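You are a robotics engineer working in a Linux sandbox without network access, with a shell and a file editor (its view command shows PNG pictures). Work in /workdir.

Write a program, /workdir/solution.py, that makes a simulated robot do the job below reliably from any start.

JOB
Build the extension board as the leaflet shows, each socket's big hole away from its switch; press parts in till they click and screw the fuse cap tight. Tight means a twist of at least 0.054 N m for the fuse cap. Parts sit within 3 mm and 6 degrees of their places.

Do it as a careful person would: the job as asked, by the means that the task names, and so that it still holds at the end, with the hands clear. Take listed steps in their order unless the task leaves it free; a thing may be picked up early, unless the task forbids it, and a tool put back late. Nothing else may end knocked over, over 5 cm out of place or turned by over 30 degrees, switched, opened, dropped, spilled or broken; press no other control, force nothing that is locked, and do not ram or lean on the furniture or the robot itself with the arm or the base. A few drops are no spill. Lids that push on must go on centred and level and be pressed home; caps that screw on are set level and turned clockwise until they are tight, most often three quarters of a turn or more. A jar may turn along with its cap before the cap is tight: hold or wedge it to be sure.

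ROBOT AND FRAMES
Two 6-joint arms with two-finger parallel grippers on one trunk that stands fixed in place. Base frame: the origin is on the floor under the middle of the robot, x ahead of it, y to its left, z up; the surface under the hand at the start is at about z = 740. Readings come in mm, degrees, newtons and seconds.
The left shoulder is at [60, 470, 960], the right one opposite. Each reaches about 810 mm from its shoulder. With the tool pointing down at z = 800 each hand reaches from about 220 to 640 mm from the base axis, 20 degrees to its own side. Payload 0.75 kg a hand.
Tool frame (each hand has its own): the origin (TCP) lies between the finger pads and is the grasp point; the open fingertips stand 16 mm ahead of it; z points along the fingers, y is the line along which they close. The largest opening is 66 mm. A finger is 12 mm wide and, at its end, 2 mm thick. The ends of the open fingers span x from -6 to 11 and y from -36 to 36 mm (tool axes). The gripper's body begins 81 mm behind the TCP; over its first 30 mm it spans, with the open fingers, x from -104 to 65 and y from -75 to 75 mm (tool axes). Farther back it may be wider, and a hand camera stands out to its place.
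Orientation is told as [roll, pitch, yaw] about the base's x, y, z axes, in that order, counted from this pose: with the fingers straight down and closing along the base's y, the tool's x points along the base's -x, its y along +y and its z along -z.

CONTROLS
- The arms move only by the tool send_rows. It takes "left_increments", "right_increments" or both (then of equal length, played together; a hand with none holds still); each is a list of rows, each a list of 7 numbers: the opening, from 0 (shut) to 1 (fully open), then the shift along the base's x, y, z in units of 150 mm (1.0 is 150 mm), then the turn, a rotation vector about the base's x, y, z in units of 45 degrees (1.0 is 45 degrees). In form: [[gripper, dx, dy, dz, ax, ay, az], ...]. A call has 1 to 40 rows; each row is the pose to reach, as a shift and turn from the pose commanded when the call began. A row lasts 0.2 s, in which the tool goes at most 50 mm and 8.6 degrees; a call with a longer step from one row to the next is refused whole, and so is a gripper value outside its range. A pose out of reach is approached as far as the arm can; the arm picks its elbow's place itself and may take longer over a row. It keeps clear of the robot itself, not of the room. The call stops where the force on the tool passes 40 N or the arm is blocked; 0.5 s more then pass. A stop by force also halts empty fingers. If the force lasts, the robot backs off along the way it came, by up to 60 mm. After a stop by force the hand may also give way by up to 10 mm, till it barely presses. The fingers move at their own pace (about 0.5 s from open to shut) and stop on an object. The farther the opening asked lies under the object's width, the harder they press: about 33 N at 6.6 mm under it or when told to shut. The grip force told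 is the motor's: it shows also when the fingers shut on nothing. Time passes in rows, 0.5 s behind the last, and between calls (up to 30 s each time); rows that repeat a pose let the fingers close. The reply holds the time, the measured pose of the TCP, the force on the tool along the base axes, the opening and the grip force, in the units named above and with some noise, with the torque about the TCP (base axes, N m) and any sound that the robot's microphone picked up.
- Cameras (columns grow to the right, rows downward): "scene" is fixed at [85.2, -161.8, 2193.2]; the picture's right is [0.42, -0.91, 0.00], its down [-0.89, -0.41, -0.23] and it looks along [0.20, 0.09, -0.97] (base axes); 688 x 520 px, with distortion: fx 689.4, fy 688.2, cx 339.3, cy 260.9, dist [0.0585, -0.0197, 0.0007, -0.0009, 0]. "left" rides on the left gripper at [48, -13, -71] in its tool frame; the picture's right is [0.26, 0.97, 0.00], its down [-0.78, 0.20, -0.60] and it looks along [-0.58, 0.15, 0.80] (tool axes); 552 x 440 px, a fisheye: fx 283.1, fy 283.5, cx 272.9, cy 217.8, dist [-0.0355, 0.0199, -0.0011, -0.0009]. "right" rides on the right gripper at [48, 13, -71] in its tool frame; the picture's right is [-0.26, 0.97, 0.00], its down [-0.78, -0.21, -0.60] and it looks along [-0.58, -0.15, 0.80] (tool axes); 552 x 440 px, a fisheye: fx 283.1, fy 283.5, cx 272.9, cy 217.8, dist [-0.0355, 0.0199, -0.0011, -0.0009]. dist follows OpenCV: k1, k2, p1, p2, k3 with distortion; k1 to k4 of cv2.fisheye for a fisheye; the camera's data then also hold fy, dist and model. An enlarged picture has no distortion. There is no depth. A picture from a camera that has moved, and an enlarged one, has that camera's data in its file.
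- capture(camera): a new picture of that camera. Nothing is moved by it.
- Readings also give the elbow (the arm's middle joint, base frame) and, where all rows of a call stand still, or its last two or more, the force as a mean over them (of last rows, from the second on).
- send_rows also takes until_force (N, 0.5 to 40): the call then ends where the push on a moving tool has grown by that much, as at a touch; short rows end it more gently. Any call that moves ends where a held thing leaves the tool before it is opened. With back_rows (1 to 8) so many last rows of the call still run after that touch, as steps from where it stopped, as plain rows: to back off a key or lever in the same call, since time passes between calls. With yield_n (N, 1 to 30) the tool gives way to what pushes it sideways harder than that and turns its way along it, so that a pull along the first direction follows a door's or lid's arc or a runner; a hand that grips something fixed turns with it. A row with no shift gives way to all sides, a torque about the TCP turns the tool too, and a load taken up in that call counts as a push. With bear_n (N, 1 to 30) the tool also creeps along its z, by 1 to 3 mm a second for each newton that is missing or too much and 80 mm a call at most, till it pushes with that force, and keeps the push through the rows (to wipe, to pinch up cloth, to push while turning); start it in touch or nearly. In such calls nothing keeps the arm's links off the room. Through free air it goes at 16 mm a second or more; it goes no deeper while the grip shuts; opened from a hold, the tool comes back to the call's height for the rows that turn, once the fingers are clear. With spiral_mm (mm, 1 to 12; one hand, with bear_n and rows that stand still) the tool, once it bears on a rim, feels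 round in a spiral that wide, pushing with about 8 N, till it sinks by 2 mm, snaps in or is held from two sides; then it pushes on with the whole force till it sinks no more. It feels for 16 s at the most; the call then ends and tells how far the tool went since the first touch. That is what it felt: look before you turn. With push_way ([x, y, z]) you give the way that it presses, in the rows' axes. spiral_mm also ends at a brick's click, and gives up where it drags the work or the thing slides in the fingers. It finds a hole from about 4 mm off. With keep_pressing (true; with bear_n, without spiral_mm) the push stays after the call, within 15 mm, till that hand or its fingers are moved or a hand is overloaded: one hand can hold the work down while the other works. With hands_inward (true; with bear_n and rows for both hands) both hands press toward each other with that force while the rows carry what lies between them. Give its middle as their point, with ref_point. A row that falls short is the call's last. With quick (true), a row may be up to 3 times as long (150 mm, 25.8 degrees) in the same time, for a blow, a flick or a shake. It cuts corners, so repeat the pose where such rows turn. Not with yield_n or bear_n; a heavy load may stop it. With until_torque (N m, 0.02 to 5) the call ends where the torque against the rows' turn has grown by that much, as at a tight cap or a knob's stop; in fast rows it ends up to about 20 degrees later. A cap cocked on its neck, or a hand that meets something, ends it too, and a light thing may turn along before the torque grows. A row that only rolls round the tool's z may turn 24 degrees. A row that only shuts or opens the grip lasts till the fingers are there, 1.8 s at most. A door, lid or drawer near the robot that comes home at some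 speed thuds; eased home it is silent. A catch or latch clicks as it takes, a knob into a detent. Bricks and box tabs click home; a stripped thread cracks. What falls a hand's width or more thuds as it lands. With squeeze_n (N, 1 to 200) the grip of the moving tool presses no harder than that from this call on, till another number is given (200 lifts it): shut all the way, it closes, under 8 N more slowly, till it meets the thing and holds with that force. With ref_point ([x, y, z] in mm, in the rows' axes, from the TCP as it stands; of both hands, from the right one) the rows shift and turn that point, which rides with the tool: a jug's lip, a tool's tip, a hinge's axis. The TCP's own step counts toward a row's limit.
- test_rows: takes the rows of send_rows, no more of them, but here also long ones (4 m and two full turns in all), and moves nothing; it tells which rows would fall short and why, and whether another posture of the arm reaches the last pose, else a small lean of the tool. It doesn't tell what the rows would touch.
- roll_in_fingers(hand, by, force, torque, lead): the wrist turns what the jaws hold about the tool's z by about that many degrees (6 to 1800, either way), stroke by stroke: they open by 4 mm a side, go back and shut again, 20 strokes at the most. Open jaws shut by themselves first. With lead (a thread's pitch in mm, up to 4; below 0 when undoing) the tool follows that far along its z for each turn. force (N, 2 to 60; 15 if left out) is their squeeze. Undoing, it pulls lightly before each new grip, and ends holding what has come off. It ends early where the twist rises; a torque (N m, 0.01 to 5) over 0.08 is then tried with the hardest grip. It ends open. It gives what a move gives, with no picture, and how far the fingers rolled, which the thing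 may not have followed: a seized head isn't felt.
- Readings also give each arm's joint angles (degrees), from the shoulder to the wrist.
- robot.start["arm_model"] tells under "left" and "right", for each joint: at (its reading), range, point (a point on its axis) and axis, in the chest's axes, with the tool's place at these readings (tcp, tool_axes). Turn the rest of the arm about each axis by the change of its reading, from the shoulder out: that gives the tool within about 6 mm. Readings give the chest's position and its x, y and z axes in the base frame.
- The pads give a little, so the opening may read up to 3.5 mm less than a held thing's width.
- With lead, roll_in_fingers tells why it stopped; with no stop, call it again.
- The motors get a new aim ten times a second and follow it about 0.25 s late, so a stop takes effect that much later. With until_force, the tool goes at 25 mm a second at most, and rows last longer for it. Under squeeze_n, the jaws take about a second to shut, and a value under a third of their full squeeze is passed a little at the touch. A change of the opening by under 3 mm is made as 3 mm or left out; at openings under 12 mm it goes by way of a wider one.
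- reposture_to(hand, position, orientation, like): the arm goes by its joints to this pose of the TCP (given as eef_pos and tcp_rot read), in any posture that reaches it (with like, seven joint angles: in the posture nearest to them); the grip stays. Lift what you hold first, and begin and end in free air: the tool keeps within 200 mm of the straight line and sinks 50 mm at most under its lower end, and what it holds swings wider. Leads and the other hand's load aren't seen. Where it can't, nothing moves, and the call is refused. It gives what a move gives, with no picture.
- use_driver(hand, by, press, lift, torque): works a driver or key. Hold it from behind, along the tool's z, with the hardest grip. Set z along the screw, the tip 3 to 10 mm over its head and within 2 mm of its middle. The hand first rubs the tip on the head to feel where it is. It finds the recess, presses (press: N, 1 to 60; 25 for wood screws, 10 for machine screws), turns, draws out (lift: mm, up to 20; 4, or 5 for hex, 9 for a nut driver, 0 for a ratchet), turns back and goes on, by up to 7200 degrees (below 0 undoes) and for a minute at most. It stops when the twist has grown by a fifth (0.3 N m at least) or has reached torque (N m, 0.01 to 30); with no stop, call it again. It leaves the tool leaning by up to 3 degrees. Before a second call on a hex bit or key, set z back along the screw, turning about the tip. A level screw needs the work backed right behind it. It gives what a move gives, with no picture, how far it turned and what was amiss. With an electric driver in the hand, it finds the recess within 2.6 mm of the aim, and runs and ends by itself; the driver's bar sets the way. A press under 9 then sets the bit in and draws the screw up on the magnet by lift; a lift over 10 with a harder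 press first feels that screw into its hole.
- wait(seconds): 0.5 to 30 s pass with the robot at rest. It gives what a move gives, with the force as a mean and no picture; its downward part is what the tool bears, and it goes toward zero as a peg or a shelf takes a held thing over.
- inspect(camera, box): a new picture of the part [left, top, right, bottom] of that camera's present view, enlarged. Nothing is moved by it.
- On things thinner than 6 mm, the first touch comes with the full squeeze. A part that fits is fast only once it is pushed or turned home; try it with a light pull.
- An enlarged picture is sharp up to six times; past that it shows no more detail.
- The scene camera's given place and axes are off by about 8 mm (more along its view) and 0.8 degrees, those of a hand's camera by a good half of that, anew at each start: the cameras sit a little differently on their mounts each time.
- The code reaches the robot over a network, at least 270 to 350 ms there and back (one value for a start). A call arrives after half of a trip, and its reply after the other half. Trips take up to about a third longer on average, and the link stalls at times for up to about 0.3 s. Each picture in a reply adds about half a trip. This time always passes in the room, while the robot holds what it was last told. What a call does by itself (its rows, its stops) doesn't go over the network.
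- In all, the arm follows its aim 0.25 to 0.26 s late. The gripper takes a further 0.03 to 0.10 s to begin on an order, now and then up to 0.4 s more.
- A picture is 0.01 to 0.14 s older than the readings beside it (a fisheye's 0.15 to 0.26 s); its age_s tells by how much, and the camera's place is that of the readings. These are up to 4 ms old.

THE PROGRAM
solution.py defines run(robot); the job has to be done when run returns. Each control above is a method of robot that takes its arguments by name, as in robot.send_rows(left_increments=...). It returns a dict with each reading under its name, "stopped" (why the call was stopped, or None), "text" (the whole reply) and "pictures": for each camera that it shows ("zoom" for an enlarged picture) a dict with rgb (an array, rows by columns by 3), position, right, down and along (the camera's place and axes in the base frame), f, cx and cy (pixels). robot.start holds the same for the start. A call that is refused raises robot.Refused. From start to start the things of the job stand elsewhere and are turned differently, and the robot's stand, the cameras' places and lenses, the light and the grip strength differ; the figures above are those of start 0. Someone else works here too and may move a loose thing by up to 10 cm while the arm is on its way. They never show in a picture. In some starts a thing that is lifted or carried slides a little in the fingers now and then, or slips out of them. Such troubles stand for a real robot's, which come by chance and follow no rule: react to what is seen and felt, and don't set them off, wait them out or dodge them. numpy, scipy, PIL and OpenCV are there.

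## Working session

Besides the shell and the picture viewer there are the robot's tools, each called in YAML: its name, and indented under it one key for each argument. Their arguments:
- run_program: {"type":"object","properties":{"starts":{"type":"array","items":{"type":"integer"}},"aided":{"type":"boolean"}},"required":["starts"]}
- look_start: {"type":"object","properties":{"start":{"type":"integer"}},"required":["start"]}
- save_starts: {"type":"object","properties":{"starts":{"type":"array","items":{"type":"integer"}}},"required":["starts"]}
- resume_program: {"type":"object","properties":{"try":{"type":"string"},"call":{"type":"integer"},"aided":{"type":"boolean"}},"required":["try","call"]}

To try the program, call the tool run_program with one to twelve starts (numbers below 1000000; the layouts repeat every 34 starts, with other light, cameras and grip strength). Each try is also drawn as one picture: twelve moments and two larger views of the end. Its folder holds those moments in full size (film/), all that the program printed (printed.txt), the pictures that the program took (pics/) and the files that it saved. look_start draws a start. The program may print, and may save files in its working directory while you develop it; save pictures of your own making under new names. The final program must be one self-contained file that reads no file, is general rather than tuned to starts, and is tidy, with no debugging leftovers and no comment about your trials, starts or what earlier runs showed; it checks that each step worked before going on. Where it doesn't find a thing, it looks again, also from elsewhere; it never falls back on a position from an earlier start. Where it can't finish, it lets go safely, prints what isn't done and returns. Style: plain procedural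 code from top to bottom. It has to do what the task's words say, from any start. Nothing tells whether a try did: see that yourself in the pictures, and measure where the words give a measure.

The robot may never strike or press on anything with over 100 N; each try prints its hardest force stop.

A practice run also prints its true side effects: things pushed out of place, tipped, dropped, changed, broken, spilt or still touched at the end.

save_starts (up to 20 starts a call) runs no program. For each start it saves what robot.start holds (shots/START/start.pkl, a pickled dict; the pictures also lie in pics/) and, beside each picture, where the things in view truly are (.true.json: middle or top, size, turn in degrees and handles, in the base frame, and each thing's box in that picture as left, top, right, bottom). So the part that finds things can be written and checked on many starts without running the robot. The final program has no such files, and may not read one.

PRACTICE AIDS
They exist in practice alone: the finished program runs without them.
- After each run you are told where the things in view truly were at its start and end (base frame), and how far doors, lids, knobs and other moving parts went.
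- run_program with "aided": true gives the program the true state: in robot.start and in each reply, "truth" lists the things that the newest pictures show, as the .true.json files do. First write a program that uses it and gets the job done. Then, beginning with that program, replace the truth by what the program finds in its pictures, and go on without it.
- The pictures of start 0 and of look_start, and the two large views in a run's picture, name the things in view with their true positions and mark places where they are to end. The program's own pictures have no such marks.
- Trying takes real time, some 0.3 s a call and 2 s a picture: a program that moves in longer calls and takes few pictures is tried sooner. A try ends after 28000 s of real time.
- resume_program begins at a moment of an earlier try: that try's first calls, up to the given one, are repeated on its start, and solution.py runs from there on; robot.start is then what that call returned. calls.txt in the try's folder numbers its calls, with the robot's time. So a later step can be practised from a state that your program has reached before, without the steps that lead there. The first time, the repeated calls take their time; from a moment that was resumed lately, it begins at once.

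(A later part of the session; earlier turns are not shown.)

run_program:
  starts: [80,88,85,91,93,94,95,96,99,100,101,102]

```text
start 80: the program ran to its end; ended at 2624 s after 1228 calls; force stops 0; side effects: none; picture: runs/079_start80/film.png
truly, at the start (base frame, mm): board shell middle [396.0, 15.0, 757.0], turned -88.0 degrees; earth rail middle [360.0, 379.0, 748.0], turned -105.0 degrees; neutral rail middle [256.0, 400.0, 748.0], turned 88.0 degrees; live rail middle [306.0, 380.0, 748.0], turned -90.0 degrees; cartridge fuse middle [492.0, 15.0, 760.0], turned -96.0 degrees; surge guard middle [244.0, -447.0, 748.0], turned 87.0 degrees; grid frame middle [507.0, 354.0, 746.0], turned 108.0 degrees; socket module middle [305.0, 218.0, 754.0], turned 159.0 degrees; switch module middle [294.0, -162.0, 751.0], turned 21.0 degrees; socket module middle [221.0, 225.0, 754.0], turned 172.0 degrees; switch module middle [229.0, -228.0, 751.0], turned -138.0 degrees; socket module middle [270.0, -95.0, 754.0], turned -11.0 degrees; switch module middle [224.0, -304.0, 751.0], turned -102.0 degrees; socket module middle [267.0, 108.0, 754.0], turned -155.0 degrees; switch module middle [338.0, -402.0, 751.0], turned 40.0 degrees; charging module middle [254.0, -28.0, 751.0], turned 96.0 degrees
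truly, at the end (base frame, mm): board shell middle [393.0, 20.0, 757.0], turned -88.0 degrees; earth rail middle [420.0, 1.0, 754.0], turned 92.0 degrees; neutral rail middle [393.0, 0.0, 754.0], turned -88.0 degrees; live rail middle [366.0, -1.0, 754.0], turned 92.0 degrees; cartridge fuse middle [359.0, 132.0, 796.0], turned 136.0 degrees; grid frame middle [393.0, 20.0, 775.0], turned -88.0 degrees; socket module middle [416.0, 25.0, 778.0], turned -88.0 degrees; switch module middle [362.0, 23.0, 778.0], turned -87.0 degrees; socket module middle [420.0, -79.0, 778.0], turned -88.0 degrees; switch module middle [364.0, -29.0, 778.0], turned -87.0 degrees; socket module middle [418.0, -27.0, 778.0], turned -87.0 degrees; switch module middle [366.0, -81.0, 778.0], turned 91.0 degrees; socket module middle [414.0, 77.0, 778.0], turned -88.0 degrees; switch module middle [360.0, 75.0, 778.0], turned -87.0 degrees; charging module middle [413.0, 127.0, 778.0], turned 91.0 degrees; pilot lamp middle [359.0, 105.0, 779.0], turned -168.0 degrees
Setback: the frame lies outside its place.
Setback: the switch has slid in the fingers.
The extension board is built and its fuse cap is tight.

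start 88: the program ran to its end; ended at 2399 s after 1098 calls; force stops 0; side effects: none; picture: runs/079_start88/film.png
truly, at the start (base frame, mm): board shell middle [444.0, 45.0, 757.0], turned -95.0 degrees; earth rail middle [425.0, 328.0, 748.0], turned -69.0 degrees; neutral rail middle [325.0, 348.0, 748.0], turned -100.0 degrees; live rail middle [256.0, 412.0, 748.0], turned 93.0 degrees; cartridge fuse middle [589.0, -62.0, 760.0], turned -83.0 degrees; surge guard middle [284.0, -407.0, 748.0], turned -48.0 degrees; grid frame middle [650.0, 294.0, 746.0], turned 9.0 degrees; socket module middle [276.0, 169.0, 754.0], turned 135.0 degrees; switch module middle [269.0, -188.0, 751.0], turned 7.0 degrees; socket module middle [307.0, -2.0, 754.0], turned 70.0 degrees; switch module middle [592.0, -239.0, 751.0], turned -56.0 degrees; socket module middle [380.0, -157.0, 754.0], turned 155.0 degrees; switch module middle [600.0, -131.0, 751.0], turned 87.0 degrees; socket module middle [308.0, -251.0, 754.0], turned -69.0 degrees; switch module middle [354.0, -315.0, 751.0], turned -92.0 degrees; charging module middle [269.0, -85.0, 751.0], turned -90.0 degrees
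truly, at the end (base frame, mm): board shell middle [436.0, 21.0, 757.0], turned -91.0 degrees; earth rail middle [463.0, 0.0, 754.0], turned 89.0 degrees; neutral rail middle [436.0, 1.0, 754.0], turned 89.0 degrees; live rail middle [409.0, 2.0, 754.0], turned -91.0 degrees; grid frame middle [436.0, 21.0, 775.0], turned -91.0 degrees; socket module middle [462.0, 77.0, 778.0], turned -91.0 degrees; switch module middle [404.0, -78.0, 778.0], turned -91.0 degrees; socket module middle [460.0, 25.0, 778.0], turned -92.0 degrees; switch module middle [407.0, 26.0, 778.0], turned 88.0 degrees; socket module middle [459.0, -27.0, 778.0], turned -91.0 degrees; switch module middle [405.0, -26.0, 778.0], turned 88.0 degrees; socket module middle [458.0, -79.0, 778.0], turned -91.0 degrees; switch module middle [408.0, 78.0, 778.0], turned -91.0 degrees; charging module middle [463.0, 127.0, 778.0], turned 88.0 degrees; pilot lamp middle [409.0, 108.0, 779.0], turned 2.0 degrees; fuse holder middle [409.0, 135.0, 782.0], turned 114.0 degrees
Setback: the fingers haven't shut on the live rail.
Setback: the left arm was stopped: out of reach.
Setback: the left arm was stopped: out of reach.
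Setback: the fuse doesn't go in.
The extension board is built and its fuse cap is tight.

start 85: the program ran to its end; ended at 2299 s after 1031 calls; force stops 0; side effects: none; picture: runs/079_start85/film.png
truly, at the start (base frame, mm): board shell middle [503.0, 178.0, 757.0], turned -90.0 degrees; earth rail middle [441.0, 541.0, 748.0], turned -97.0 degrees; neutral rail middle [372.0, 463.0, 748.0], turned -98.0 degrees; live rail middle [286.0, 486.0, 748.0], turned -96.0 degrees; surge guard middle [657.0, 66.0, 748.0], turned 29.0 degrees; grid frame middle [632.0, 537.0, 746.0], turned -18.0 degrees; socket module middle [565.0, 389.0, 754.0], turned 172.0 degrees; switch module middle [514.0, -314.0, 751.0], turned -28.0 degrees; socket module middle [448.0, 372.0, 754.0], turned 73.0 degrees; switch module middle [404.0, 68.0, 751.0], turned -160.0 degrees; socket module middle [325.0, 137.0, 754.0], turned -44.0 degrees; switch module middle [457.0, -186.0, 751.0], turned -12.0 degrees; socket module middle [372.0, -187.0, 754.0], turned 153.0 degrees; switch module middle [310.0, -126.0, 751.0], turned 16.0 degrees; charging module middle [367.0, -75.0, 751.0], turned -143.0 degrees; pilot lamp middle [398.0, 195.0, 747.0], turned 107.0 degrees
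truly, at the end (base frame, mm): board shell middle [507.0, 175.0, 757.0], turned -89.0 degrees; earth rail middle [534.0, 155.0, 754.0], turned 91.0 degrees; neutral rail middle [507.0, 155.0, 754.0], turned -89.0 degrees; live rail middle [480.0, 155.0, 754.0], turned -89.0 degrees; surge guard middle [505.0, 283.0, 754.0], turned -90.0 degrees; grid frame middle [507.0, 175.0, 775.0], turned -89.0 degrees; socket module middle [531.0, 180.0, 778.0], turned -89.0 degrees; switch module middle [476.0, 230.0, 778.0], turned -90.0 degrees; socket module middle [532.0, 128.0, 778.0], turned -89.0 degrees; switch module middle [478.0, 127.0, 778.0], turned 91.0 degrees; socket module middle [530.0, 232.0, 778.0], turned -88.0 degrees; switch module middle [477.0, 179.0, 778.0], turned 91.0 degrees; socket module middle [533.0, 76.0, 778.0], turned -89.0 degrees; switch module middle [479.0, 75.0, 778.0], turned 90.0 degrees; charging module middle [529.0, 282.0, 778.0], turned 91.0 degrees; pilot lamp middle [475.0, 260.0, 779.0], turned -40.0 degrees
Setback: the frame has slid in the fingers.
Setback: the frame has slipped out of the fingers.
Setback: the socket has slid in the fingers.
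Setback: the holder has slid in the fingers.
The extension board is built and its fuse cap is tight.

start 91: the program ran to its end; ended at 2280 s after 972 calls; force stops 0; side effects: none; picture: runs/079_start91/film.png
truly, at the start (base frame, mm): board shell middle [420.0, 108.0, 757.0], turned -92.0 degrees; earth rail middle [423.0, 486.0, 748.0], turned -96.0 degrees; neutral rail middle [319.0, 497.0, 748.0], turned -84.0 degrees; live rail middle [248.0, 402.0, 748.0], turned -79.0 degrees; cartridge fuse middle [549.0, 95.0, 760.0], turned -101.0 degrees; surge guard middle [578.0, -18.0, 748.0], turned 101.0 degrees; grid frame middle [560.0, 429.0, 746.0], turned -96.0 degrees; socket module middle [429.0, 324.0, 754.0], turned -177.0 degrees; switch module middle [297.0, 269.0, 751.0], turned -88.0 degrees; socket module middle [250.0, 176.0, 754.0], turned -78.0 degrees; switch module middle [412.0, -184.0, 751.0], turned -84.0 degrees; socket module middle [246.0, 95.0, 754.0], turned -16.0 degrees; switch module middle [303.0, -374.0, 751.0], turned 18.0 degrees; socket module middle [284.0, -87.0, 754.0], turned 109.0 degrees; switch module middle [329.0, -169.0, 751.0], turned -57.0 degrees; charging module middle [284.0, -260.0, 751.0], turned -65.0 degrees
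truly, at the end (base frame, mm): board shell middle [427.0, 104.0, 757.0], turned -94.0 degrees; earth rail middle [452.0, 82.0, 754.0], turned 86.0 degrees; neutral rail middle [425.0, 84.0, 754.0], turned -94.0 degrees; live rail middle [398.0, 86.0, 754.0], turned 86.0 degrees; cartridge fuse middle [405.0, 219.0, 796.0], turned 107.0 degrees; grid frame middle [427.0, 104.0, 775.0], turned -94.0 degrees; socket module middle [455.0, 158.0, 778.0], turned -94.0 degrees; switch module middle [393.0, 58.0, 778.0], turned 85.0 degrees; socket module middle [444.0, 2.0, 778.0], turned -94.0 degrees; switch module middle [397.0, 110.0, 778.0], turned -94.0 degrees; socket module middle [451.0, 106.0, 778.0], turned -94.0 degrees; switch module middle [390.0, 6.0, 778.0], turned 85.0 degrees; socket module middle [447.0, 54.0, 778.0], turned -94.0 degrees; switch module middle [401.0, 162.0, 778.0], turned 85.0 degrees; charging module middle [458.0, 208.0, 778.0], turned -94.0 degrees; pilot lamp middle [403.0, 192.0, 779.0], turned -7.0 degrees
Setback: the live rail has slipped out of the fingers.
Setback: the earth rail isn't where it was.
Setback: the charger isn't where it was.
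The extension board is built and its fuse cap is tight.

start 93: the program ran to its end; ended at 3090 s after 1155 calls; force stops 0; side effects: none; picture: runs/079_start93/film.png
truly, at the start (base frame, mm): board shell middle [435.0, 180.0, 757.0], turned -90.0 degrees; earth rail middle [361.0, 487.0, 748.0], turned -89.0 degrees; neutral rail middle [312.0, 405.0, 748.0], turned -90.0 degrees; live rail middle [261.0, 490.0, 748.0], turned -98.0 degrees; cartridge fuse middle [572.0, 163.0, 760.0], turned -102.0 degrees; surge guard middle [368.0, -69.0, 748.0], turned 167.0 degrees; grid frame middle [478.0, 509.0, 746.0], turned -97.0 degrees; socket module middle [241.0, 339.0, 754.0], turned -7.0 degrees; switch module middle [328.0, 163.0, 751.0], turned 21.0 degrees; socket module middle [263.0, 235.0, 754.0], turned 129.0 degrees; switch module middle [253.0, -309.0, 751.0], turned 163.0 degrees; socket module middle [323.0, 69.0, 754.0], turned -89.0 degrees; switch module middle [285.0, -236.0, 751.0], turned -32.0 degrees; socket module middle [293.0, -9.0, 754.0], turned 129.0 degrees; switch module middle [336.0, -340.0, 751.0], turned 73.0 degrees; charging module middle [347.0, -240.0, 751.0], turned -48.0 degrees
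truly, at the end (base frame, mm): board shell middle [441.0, 178.0, 757.0], turned -89.0 degrees; earth rail middle [469.0, 158.0, 754.0], turned -89.0 degrees; neutral rail middle [442.0, 158.0, 754.0], turned 91.0 degrees; live rail middle [415.0, 157.0, 754.0], turned 91.0 degrees; surge guard middle [439.0, 286.0, 754.0], turned 91.0 degrees; grid frame middle [441.0, 178.0, 775.0], turned -89.0 degrees; socket module middle [467.0, 78.0, 778.0], turned -89.0 degrees; switch module middle [410.0, 233.0, 778.0], turned 90.0 degrees; socket module middle [466.0, 130.0, 778.0], turned -89.0 degrees; switch module middle [413.0, 77.0, 778.0], turned -88.0 degrees; socket module middle [464.0, 234.0, 778.0], turned -90.0 degrees; switch module middle [412.0, 129.0, 778.0], turned 90.0 degrees; socket module middle [465.0, 182.0, 778.0], turned -89.0 degrees; switch module middle [411.0, 181.0, 778.0], turned 90.0 degrees; charging module middle [463.0, 284.0, 778.0], turned 90.0 degrees; pilot lamp middle [410.0, 263.0, 779.0], turned -164.0 degrees
Setback: the frame has slipped out of the fingers.
Setback: the cover has slipped out of the fingers.
Setback: no cover is to be found.
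Setback: no cover is to be found.
Setback: no cover is to be found.
Setback: no cover is to be found.
Setback: no cover is to be found.
Setback: no cover is to be found.
Setback: no cover is to be found.
Not done: cover, fuse, cap.

start 94: the program ran to its end; ended at 2168 s after 983 calls; force stops 0; side effects: none; picture: runs/079_start94/film.png
truly, at the start (base frame, mm): board shell middle [438.0, 185.0, 757.0], turned -88.0 degrees; earth rail middle [364.0, 504.0, 748.0], turned -94.0 degrees; neutral rail middle [300.0, 485.0, 748.0], turned -83.0 degrees; live rail middle [240.0, 587.0, 748.0], turned -84.0 degrees; surge guard middle [313.0, -308.0, 748.0], turned -19.0 degrees; grid frame middle [548.0, 499.0, 746.0], turned -166.0 degrees; socket module middle [332.0, 326.0, 754.0], turned 168.0 degrees; switch module middle [593.0, -111.0, 751.0], turned -155.0 degrees; socket module middle [252.0, 271.0, 754.0], turned -13.0 degrees; switch module middle [607.0, -18.0, 751.0], turned 65.0 degrees; socket module middle [304.0, 58.0, 754.0], turned 26.0 degrees; switch module middle [325.0, -225.0, 751.0], turned 96.0 degrees; socket module middle [579.0, 46.0, 754.0], turned 82.0 degrees; switch module middle [500.0, -300.0, 751.0], turned 127.0 degrees; charging module middle [279.0, -86.0, 751.0], turned -75.0 degrees; pilot lamp middle [400.0, 370.0, 747.0], turned 92.0 degrees
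truly, at the end (base frame, mm): board shell middle [441.0, 183.0, 757.0], turned -86.0 degrees; earth rail middle [469.0, 165.0, 754.0], turned -86.0 degrees; neutral rail middle [442.0, 163.0, 754.0], turned 94.0 degrees; live rail middle [415.0, 161.0, 754.0], turned -86.0 degrees; surge guard middle [433.0, 290.0, 754.0], turned 94.0 degrees; grid frame middle [441.0, 183.0, 775.0], turned -86.0 degrees; socket module middle [468.0, 136.0, 778.0], turned -86.0 degrees; switch module middle [414.0, 133.0, 778.0], turned 93.0 degrees; socket module middle [464.0, 188.0, 778.0], turned -86.0 degrees; switch module middle [417.0, 81.0, 778.0], turned -85.0 degrees; socket module middle [461.0, 240.0, 778.0], turned -86.0 degrees; switch module middle [410.0, 185.0, 778.0], turned 93.0 degrees; socket module middle [471.0, 85.0, 778.0], turned -87.0 degrees; switch module middle [407.0, 236.0, 778.0], turned -87.0 degrees; charging module middle [457.0, 290.0, 778.0], turned -85.0 degrees; pilot lamp middle [405.0, 266.0, 779.0], turned 4.0 degrees
Setback: the earth rail isn't where it was.
The extension board is built and its fuse cap is tight.

start 95: the program ran to its end; ended at 2204 s after 999 calls; force stops 0; side effects: none; picture: runs/079_start95/film.png
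truly, at the start (base frame, mm): board shell middle [439.0, 92.0, 757.0], turned -87.0 degrees; earth rail middle [417.0, 349.0, 748.0], turned 81.0 degrees; neutral rail middle [359.0, 411.0, 748.0], turned 89.0 degrees; live rail middle [275.0, 396.0, 748.0], turned 87.0 degrees; cartridge fuse middle [570.0, 32.0, 760.0], turned -78.0 degrees; surge guard middle [323.0, -344.0, 748.0], turned 171.0 degrees; grid frame middle [525.0, 482.0, 746.0], turned -95.0 degrees; socket module middle [329.0, 241.0, 754.0], turned -103.0 degrees; switch module middle [577.0, -140.0, 751.0], turned -112.0 degrees; socket module middle [250.0, 128.0, 754.0], turned 18.0 degrees; switch module middle [279.0, -240.0, 751.0], turned 149.0 degrees; socket module middle [308.0, 50.0, 754.0], turned 56.0 degrees; switch module middle [302.0, -25.0, 751.0], turned 143.0 degrees; socket module middle [393.0, -281.0, 754.0], turned -159.0 degrees; switch module middle [265.0, -94.0, 751.0], turned -102.0 degrees; charging module middle [359.0, -144.0, 751.0], turned 139.0 degrees
truly, at the end (base frame, mm): board shell middle [440.0, 89.0, 757.0], turned -85.0 degrees; earth rail middle [469.0, 72.0, 754.0], turned -85.0 degrees; neutral rail middle [442.0, 69.0, 754.0], turned -85.0 degrees; live rail middle [415.0, 68.0, 754.0], turned -85.0 degrees; grid frame middle [440.0, 89.0, 775.0], turned -85.0 degrees; socket module middle [468.0, 44.0, 778.0], turned -85.0 degrees; switch module middle [419.0, -13.0, 778.0], turned -84.0 degrees; socket module middle [459.0, 147.0, 778.0], turned -85.0 degrees; switch module middle [405.0, 143.0, 778.0], turned 94.0 degrees; socket module middle [463.0, 96.0, 778.0], turned -85.0 degrees; switch module middle [410.0, 91.0, 778.0], turned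 -84.0 degrees; socket module middle [473.0, -8.0, 778.0], turned -85.0 degrees; switch module middle [414.0, 39.0, 778.0], turned 94.0 degrees; charging module middle [454.0, 197.0, 778.0], turned 95.0 degrees; pilot lamp middle [402.0, 172.0, 779.0], turned 96.0 degrees; fuse holder middle [400.0, 199.0, 782.0], turned -2.0 degrees
The extension board is built and its fuse cap is tight.

start 96: the program ran to its end; ended at 2308 s after 1047 calls; force stops 0; side effects: none; picture: runs/079_start96/film.png
truly, at the start (base frame, mm): board shell middle [444.0, 40.0, 757.0], turned 90.0 degrees; earth rail middle [364.0, 218.0, 748.0], turned -91.0 degrees; neutral rail middle [590.0, 338.0, 748.0], turned -102.0 degrees; live rail middle [275.0, 352.0, 748.0], turned -95.0 degrees; cartridge fuse middle [570.0, -8.0, 760.0], turned -80.0 degrees; surge guard middle [417.0, -156.0, 748.0], turned -48.0 degrees; grid frame middle [465.0, 359.0, 746.0], turned -94.0 degrees; socket module middle [279.0, 204.0, 754.0], turned -98.0 degrees; switch module middle [619.0, -144.0, 751.0], turned -92.0 degrees; socket module middle [323.0, 32.0, 754.0], turned -99.0 degrees; switch module middle [336.0, -135.0, 751.0], turned 165.0 degrees; socket module middle [249.0, -12.0, 754.0], turned -76.0 degrees; switch module middle [251.0, -299.0, 751.0], turned -129.0 degrees; socket module middle [257.0, -93.0, 754.0], turned -140.0 degrees; switch module middle [334.0, -358.0, 751.0], turned 17.0 degrees; charging module middle [267.0, -365.0, 751.0], turned -73.0 degrees
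truly, at the end (base frame, mm): board shell middle [447.0, 39.0, 757.0], turned 87.0 degrees; earth rail middle [421.0, 60.0, 754.0], turned 87.0 degrees; neutral rail middle [448.0, 59.0, 754.0], turned -93.0 degrees; live rail middle [475.0, 58.0, 754.0], turned 87.0 degrees; surge guard middle [442.0, -69.0, 754.0], turned -93.0 degrees; grid frame middle [447.0, 39.0, 775.0], turned 87.0 degrees; socket module middle [423.0, 36.0, 778.0], turned 86.0 degrees; switch module middle [482.0, 137.0, 778.0], turned 86.0 degrees; socket module middle [426.0, 88.0, 778.0], turned 87.0 degrees; switch module middle [474.0, -18.0, 778.0], turned -92.0 degrees; socket module middle [428.0, 140.0, 778.0], turned 86.0 degrees; switch module middle [477.0, 33.0, 778.0], turned 86.0 degrees; socket module middle [420.0, -16.0, 778.0], turned 87.0 degrees; switch module middle [480.0, 85.0, 778.0], turned 86.0 degrees; charging module middle [418.0, -66.0, 778.0], turned -92.0 degrees; pilot lamp middle [473.0, -48.0, 779.0], turned 80.0 degrees
Setback: the neutral rail isn't where it was.
Setback: the socket has slid in the fingers.
The extension board is built and its fuse cap is tight.

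start 99: the program ran to its end; ended at 3006 s after 1116 calls; force stops 1, the hardest at 43 N; side effects: none; picture: runs/079_start99/film.png
truly, at the start (base frame, mm): board shell middle [435.0, 180.0, 757.0], turned -90.0 degrees; earth rail middle [370.0, 490.0, 748.0], turned -90.0 degrees; neutral rail middle [332.0, 452.0, 748.0], turned -92.0 degrees; live rail middle [295.0, 545.0, 748.0], turned 87.0 degrees; surge guard middle [381.0, -132.0, 748.0], turned 17.0 degrees; grid frame middle [467.0, 482.0, 746.0], turned -90.0 degrees; socket module middle [278.0, 391.0, 754.0], turned 94.0 degrees; switch module middle [350.0, 10.0, 751.0], turned -62.0 degrees; socket module middle [331.0, 296.0, 754.0], turned 169.0 degrees; switch module middle [364.0, -286.0, 751.0], turned 70.0 degrees; socket module middle [315.0, 139.0, 754.0], turned -111.0 degrees; switch module middle [520.0, -41.0, 751.0], turned 172.0 degrees; socket module middle [262.0, 49.0, 754.0], turned -80.0 degrees; switch module middle [455.0, -67.0, 751.0], turned 90.0 degrees; charging module middle [284.0, -91.0, 751.0], turned -136.0 degrees; pilot lamp middle [587.0, 145.0, 747.0], turned -53.0 degrees
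truly, at the end (base frame, mm): board shell middle [439.0, 178.0, 757.0], turned -91.0 degrees; earth rail middle [466.0, 157.0, 754.0], turned -91.0 degrees; neutral rail middle [439.0, 157.0, 754.0], turned -91.0 degrees; live rail middle [412.0, 158.0, 754.0], turned -91.0 degrees; surge guard middle [442.0, 286.0, 754.0], turned 89.0 degrees; grid frame middle [439.0, 178.0, 775.0], turned -91.0 degrees; socket module middle [461.0, 77.0, 778.0], turned -92.0 degrees; switch module middle [408.0, 130.0, 778.0], turned -90.0 degrees; socket module middle [462.0, 129.0, 778.0], turned -91.0 degrees; switch module middle [409.0, 182.0, 778.0], turned 89.0 degrees; socket module middle [463.0, 181.0, 778.0], turned -90.0 degrees; switch module middle [407.0, 78.0, 778.0], turned -90.0 degrees; socket module middle [464.0, 233.0, 778.0], turned -91.0 degrees; switch module middle [410.0, 234.0, 778.0], turned 89.0 degrees; charging module middle [465.0, 283.0, 778.0], turned 88.0 degrees; pilot lamp middle [411.0, 264.0, 779.0], turned -42.0 degrees
Setback: the earth rail isn't where it was.
The extension board is built and its fuse cap is tight.

start 100: the program ran to its end; ended at 2251 s after 1007 calls; force stops 1, the hardest at 40 N; side effects: none; picture: runs/079_start100/film.png
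truly, at the start (base frame, mm): board shell middle [435.0, 30.0, 757.0], turned -90.0 degrees; earth rail middle [386.0, 294.0, 748.0], turned 96.0 degrees; neutral rail middle [342.0, 337.0, 748.0], turned -93.0 degrees; live rail middle [254.0, 340.0, 748.0], turned -105.0 degrees; cartridge fuse middle [539.0, -72.0, 760.0], turned -90.0 degrees; surge guard middle [406.0, -309.0, 748.0], turned 0.0 degrees; grid frame middle [519.0, 366.0, 746.0], turned 83.0 degrees; socket module middle [308.0, 191.0, 754.0], turned -63.0 degrees; switch module middle [327.0, -239.0, 751.0], turned -41.0 degrees; socket module middle [254.0, 33.0, 754.0], turned -73.0 degrees; switch module middle [242.0, -327.0, 751.0], turned -13.0 degrees; socket module middle [317.0, -47.0, 754.0], turned -79.0 degrees; switch module middle [325.0, -356.0, 751.0], turned -86.0 degrees; socket module middle [330.0, 72.0, 754.0], turned -29.0 degrees; switch module middle [242.0, -453.0, 751.0], turned 22.0 degrees; charging module middle [382.0, -154.0, 751.0], turned -34.0 degrees
truly, at the end (base frame, mm): board shell middle [434.0, 38.0, 757.0], turned -93.0 degrees; earth rail middle [460.0, 17.0, 754.0], turned -93.0 degrees; neutral rail middle [433.0, 19.0, 754.0], turned 87.0 degrees; live rail middle [407.0, 20.0, 754.0], turned -93.0 degrees; surge guard middle [440.0, 146.0, 754.0], turned 87.0 degrees; grid frame middle [434.0, 38.0, 775.0], turned -93.0 degrees; socket module middle [453.0, -63.0, 778.0], turned -93.0 degrees; switch module middle [408.0, 96.0, 778.0], turned 86.0 degrees; socket module middle [456.0, -11.0, 778.0], turned -93.0 degrees; switch module middle [402.0, -8.0, 778.0], turned -92.0 degrees; socket module middle [461.0, 93.0, 778.0], turned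 -93.0 degrees; switch module middle [405.0, 44.0, 778.0], turned -92.0 degrees; socket module middle [459.0, 41.0, 778.0], turned -93.0 degrees; switch module middle [399.0, -60.0, 778.0], turned -92.0 degrees; charging module middle [464.0, 143.0, 778.0], turned 86.0 degrees; pilot lamp middle [409.0, 126.0, 779.0], turned -11.0 degrees
Setback: the fingers don't get down round the lamp.
The extension board is built and its fuse cap is tight.

start 101: the program ran to its end; ended at 3403 s after 1398 calls; force stops 0; side effects: none; picture: runs/079_start101/film.png
truly, at the start (base frame, mm): board shell middle [451.0, 16.0, 757.0], turned -90.0 degrees; earth rail middle [435.0, 390.0, 748.0], turned -87.0 degrees; neutral rail middle [339.0, 320.0, 748.0], turned -90.0 degrees; live rail middle [255.0, 341.0, 748.0], turned -102.0 degrees; cartridge fuse middle [576.0, -98.0, 760.0], turned -87.0 degrees; surge guard middle [393.0, -239.0, 748.0], turned 60.0 degrees; grid frame middle [526.0, 341.0, 746.0], turned 88.0 degrees; socket module middle [272.0, 153.0, 754.0], turned -77.0 degrees; switch module middle [692.0, -198.0, 751.0], turned 157.0 degrees; socket module middle [329.0, 63.0, 754.0], turned 125.0 degrees; switch module middle [616.0, -228.0, 751.0], turned 166.0 degrees; socket module middle [316.0, -47.0, 754.0], turned -112.0 degrees; switch module middle [403.0, -322.0, 751.0], turned 6.0 degrees; socket module middle [344.0, -144.0, 754.0], turned 46.0 degrees; switch module middle [308.0, -439.0, 751.0], turned 50.0 degrees; charging module middle [317.0, -276.0, 751.0], turned -38.0 degrees
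truly, at the end (base frame, mm): board shell middle [438.0, 8.0, 757.0], turned -99.0 degrees; earth rail middle [462.0, -15.0, 754.0], turned 81.0 degrees; neutral rail middle [435.0, -12.0, 754.0], turned 81.0 degrees; live rail middle [409.0, -7.0, 754.0], turned -99.0 degrees; surge guard middle [455.0, 115.0, 754.0], turned -99.0 degrees; grid frame middle [438.0, 8.0, 775.0], turned -99.0 degrees; socket module middle [471.0, 60.0, 778.0], turned -99.0 degrees; switch module middle [417.0, 69.0, 778.0], turned -98.0 degrees; socket module middle [462.0, 9.0, 778.0], turned -99.0 degrees; switch module middle [409.0, 17.0, 778.0], turned 80.0 degrees; socket module middle [446.0, -94.0, 778.0], turned -100.0 degrees; switch module middle [392.0, -85.0, 778.0], turned 80.0 degrees; socket module middle [454.0, -43.0, 778.0], turned -99.0 degrees; switch module middle [401.0, -34.0, 778.0], turned 80.0 degrees; charging module middle [479.0, 109.0, 778.0], turned 80.0 degrees; pilot lamp middle [422.0, 98.0, 779.0], turned -10.0 degrees
Setback: the live rail has slipped out of the fingers.
Setback: the board isn't where it was.
Setback: the fuse has slipped out of the fingers.
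Setback: the fuse lies outside its place.
Setback: the fingers haven't shut on the fuse.
Setback: the fingers haven't shut on the fuse.
Setback: the fingers haven't shut on the fuse.
Setback: the fingers haven't shut on the fuse.
Setback: the fingers haven't shut on the fuse.
Setback: the fingers haven't shut on the fuse.
Not done: fuse, cap.

start 102: the program ran to its end; ended at 756 s after 305 calls; force stops 0; side effects: none; picture: runs/079_start102/film.png
truly, at the start (base frame, mm): board shell middle [438.0, 24.0, 757.0], turned -91.0 degrees; earth rail middle [377.0, 322.0, 748.0], turned -67.0 degrees; neutral rail middle [305.0, 364.0, 748.0], turned 87.0 degrees; live rail middle [247.0, 272.0, 748.0], turned 89.0 degrees; surge guard middle [242.0, -253.0, 748.0], turned 26.0 degrees; grid frame middle [564.0, 444.0, 746.0], turned -69.0 degrees; socket module middle [594.0, 174.0, 754.0], turned 115.0 degrees; switch module middle [458.0, -195.0, 751.0], turned 3.0 degrees; socket module middle [311.0, 103.0, 754.0], turned -75.0 degrees; switch module middle [285.0, -402.0, 751.0], turned 12.0 degrees; socket module middle [333.0, 35.0, 754.0], turned 176.0 degrees; switch module middle [342.0, -306.0, 751.0], turned 134.0 degrees; socket module middle [325.0, -158.0, 754.0], turned 103.0 degrees; switch module middle [387.0, -382.0, 751.0], turned -23.0 degrees; charging module middle [303.0, -91.0, 751.0], turned -168.0 degrees; pilot lamp middle [556.0, 267.0, 747.0], turned 33.0 degrees
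truly, at the end (base frame, mm): board shell middle [437.0, 22.0, 757.0], turned -91.0 degrees; earth rail middle [463.0, 1.0, 754.0], turned 89.0 degrees; neutral rail middle [436.0, 3.0, 754.0], turned -91.0 degrees; live rail middle [410.0, 3.0, 754.0], turned -91.0 degrees; cartridge fuse middle [596.0, -76.0, 760.0], turned -77.0 degrees; surge guard middle [441.0, 130.0, 757.0], turned 89.0 degrees; grid frame middle [564.0, 444.0, 746.0], turned -69.0 degrees; socket module middle [594.0, 174.0, 754.0], turned 115.0 degrees; switch module middle [458.0, -195.0, 751.0], turned 3.0 degrees; socket module middle [311.0, 103.0, 754.0], turned -75.0 degrees; switch module middle [285.0, -402.0, 751.0], turned 12.0 degrees; socket module middle [333.0, 35.0, 754.0], turned 176.0 degrees; switch module middle [342.0, -306.0, 751.0], turned 134.0 degrees; socket module middle [325.0, -158.0, 754.0], turned 103.0 degrees; switch module middle [387.0, -382.0, 751.0], turned -23.0 degrees; charging module middle [303.0, -91.0, 751.0], turned -168.0 degrees
Setback: the surge guard has slipped out of the fingers.
Setback: no hand can get at the surge guard.
Setback: no hand can get at the surge guard.
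Setback: no hand can get at the surge guard.
Setback: no hand can get at the surge guard.
Setback: no hand can get at the surge guard.
Setback: no hand can get at the surge guard.
Setback: no hand can get at the surge guard.
Not done: surge guard, frame, charger, socket, socket, socket, socket, switch, switch, switch, switch, holder, lamp, cover, fuse, cap.
```

```bash
cd /workdir; cat dev/lg.py | head -30; ls runs/079_start93 | head; grep -n "slipped\|Setback" runs/079_start93/log.txt runs/079_start101/log.txt runs/079_start102/log.txt | head -50
```

```text
import sys,re
run,step=sys.argv[1],sys.argv[2]
skip=int(sys.argv[3]) if len(sys.argv)>3 else 0;n=int(sys.argv[4]) if len(sys.argv)>4 else 60
pat=sys.argv[5] if len(sys.argv)>5 else '.'
t=open('runs/%s/log.txt'%run).read()
t=t.split('===== %s '%step)[1].split('=====')[0] if step!='-' else t.split('=====')[0]
L=[l for l in t.split('\n') if not re.search('CHECKPOINT|corners',l) and re.search(pat,l)]
for l in L[skip:skip+n]:
    l=re.sub(r'-?\d+\.\d\d+',lambda m:'%.1f'%float(m.group()) if abs(float(m.group()))>1 else ('%.2f'%float(m.group())).replace('0.','.'),l)
    l=re.sub(r'\s+',' ',l.replace('array','').replace(',','').replace('(','').replace(')','')).replace('[ ','[').replace(' ]',']')
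    print(l[:150])
print(len(L),'lines')
calls.txt
ck_above0.pkl
ck_above1.pkl
ck_above10.pkl
ck_above11.pkl
ck_above12.pkl
ck_above13.pkl
ck_above14.pkl
ck_above15.pkl
ck_above2.pkl
runs/079_start93/log.txt:146:Setback: the frame has slipped out of the fingers.
runs/079_start93/log.txt:548:Setback: the cover has slipped out of the fingers.
runs/079_start93/log.txt:552:Setback: no cover is to be found.
runs/079_start93/log.txt:556:Setback: no cover is to be found.
runs/079_start93/log.txt:561:Setback: no cover is to be found.
runs/079_start93/log.txt:564:Setback: no cover is to be found.
runs/079_start93/log.txt:568:Setback: no cover is to be found.
runs/079_start93/log.txt:571:Setback: no cover is to be found.
runs/079_start93/log.txt:575:Setback: no cover is to be found.
runs/079_start101/log.txt:42:Setback: the live rail has slipped out of the fingers.
runs/079_start101/log.txt:328:Setback: the board isn't where it was.
runs/079_start101/log.txt:695:Setback: the fuse has slipped out of the fingers.
runs/079_start101/log.txt:728:Setback: the fuse lies outside its place.
runs/079_start101/log.txt:737:Setback: the fingers haven't shut on the fuse.
runs/079_start101/log.txt:745:Setback: the fingers haven't shut on the fuse.
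runs/079_start101/log.txt:753:Setback: the fingers haven't shut on the fuse.
runs/079_start101/log.txt:761:Setback: the fingers haven't shut on the fuse.
runs/079_start101/log.txt:769:Setback: the fingers haven't shut on the fuse.
runs/079_start101/log.txt:777:Setback: the fingers haven't shut on the fuse.
runs/079_start102/log.txt:127:Setback: the surge guard has slipped out of the fingers.
runs/079_start102/log.txt:132:Setback: no hand can get at the surge guard.
runs/079_start102/log.txt:134:Setback: no hand can get at the surge guard.
runs/079_start102/log.txt:136:Setback: no hand can get at the surge guard.
runs/079_start102/log.txt:138:Setback: no hand can get at the surge guard.
runs/079_start102/log.txt:140:Setback: no hand can get at the surge guard.
runs/079_start102/log.txt:142:Setback: no hand can get at the surge guard.
runs/079_start102/log.txt:144:Setback: no hand can get at the surge guard.
```

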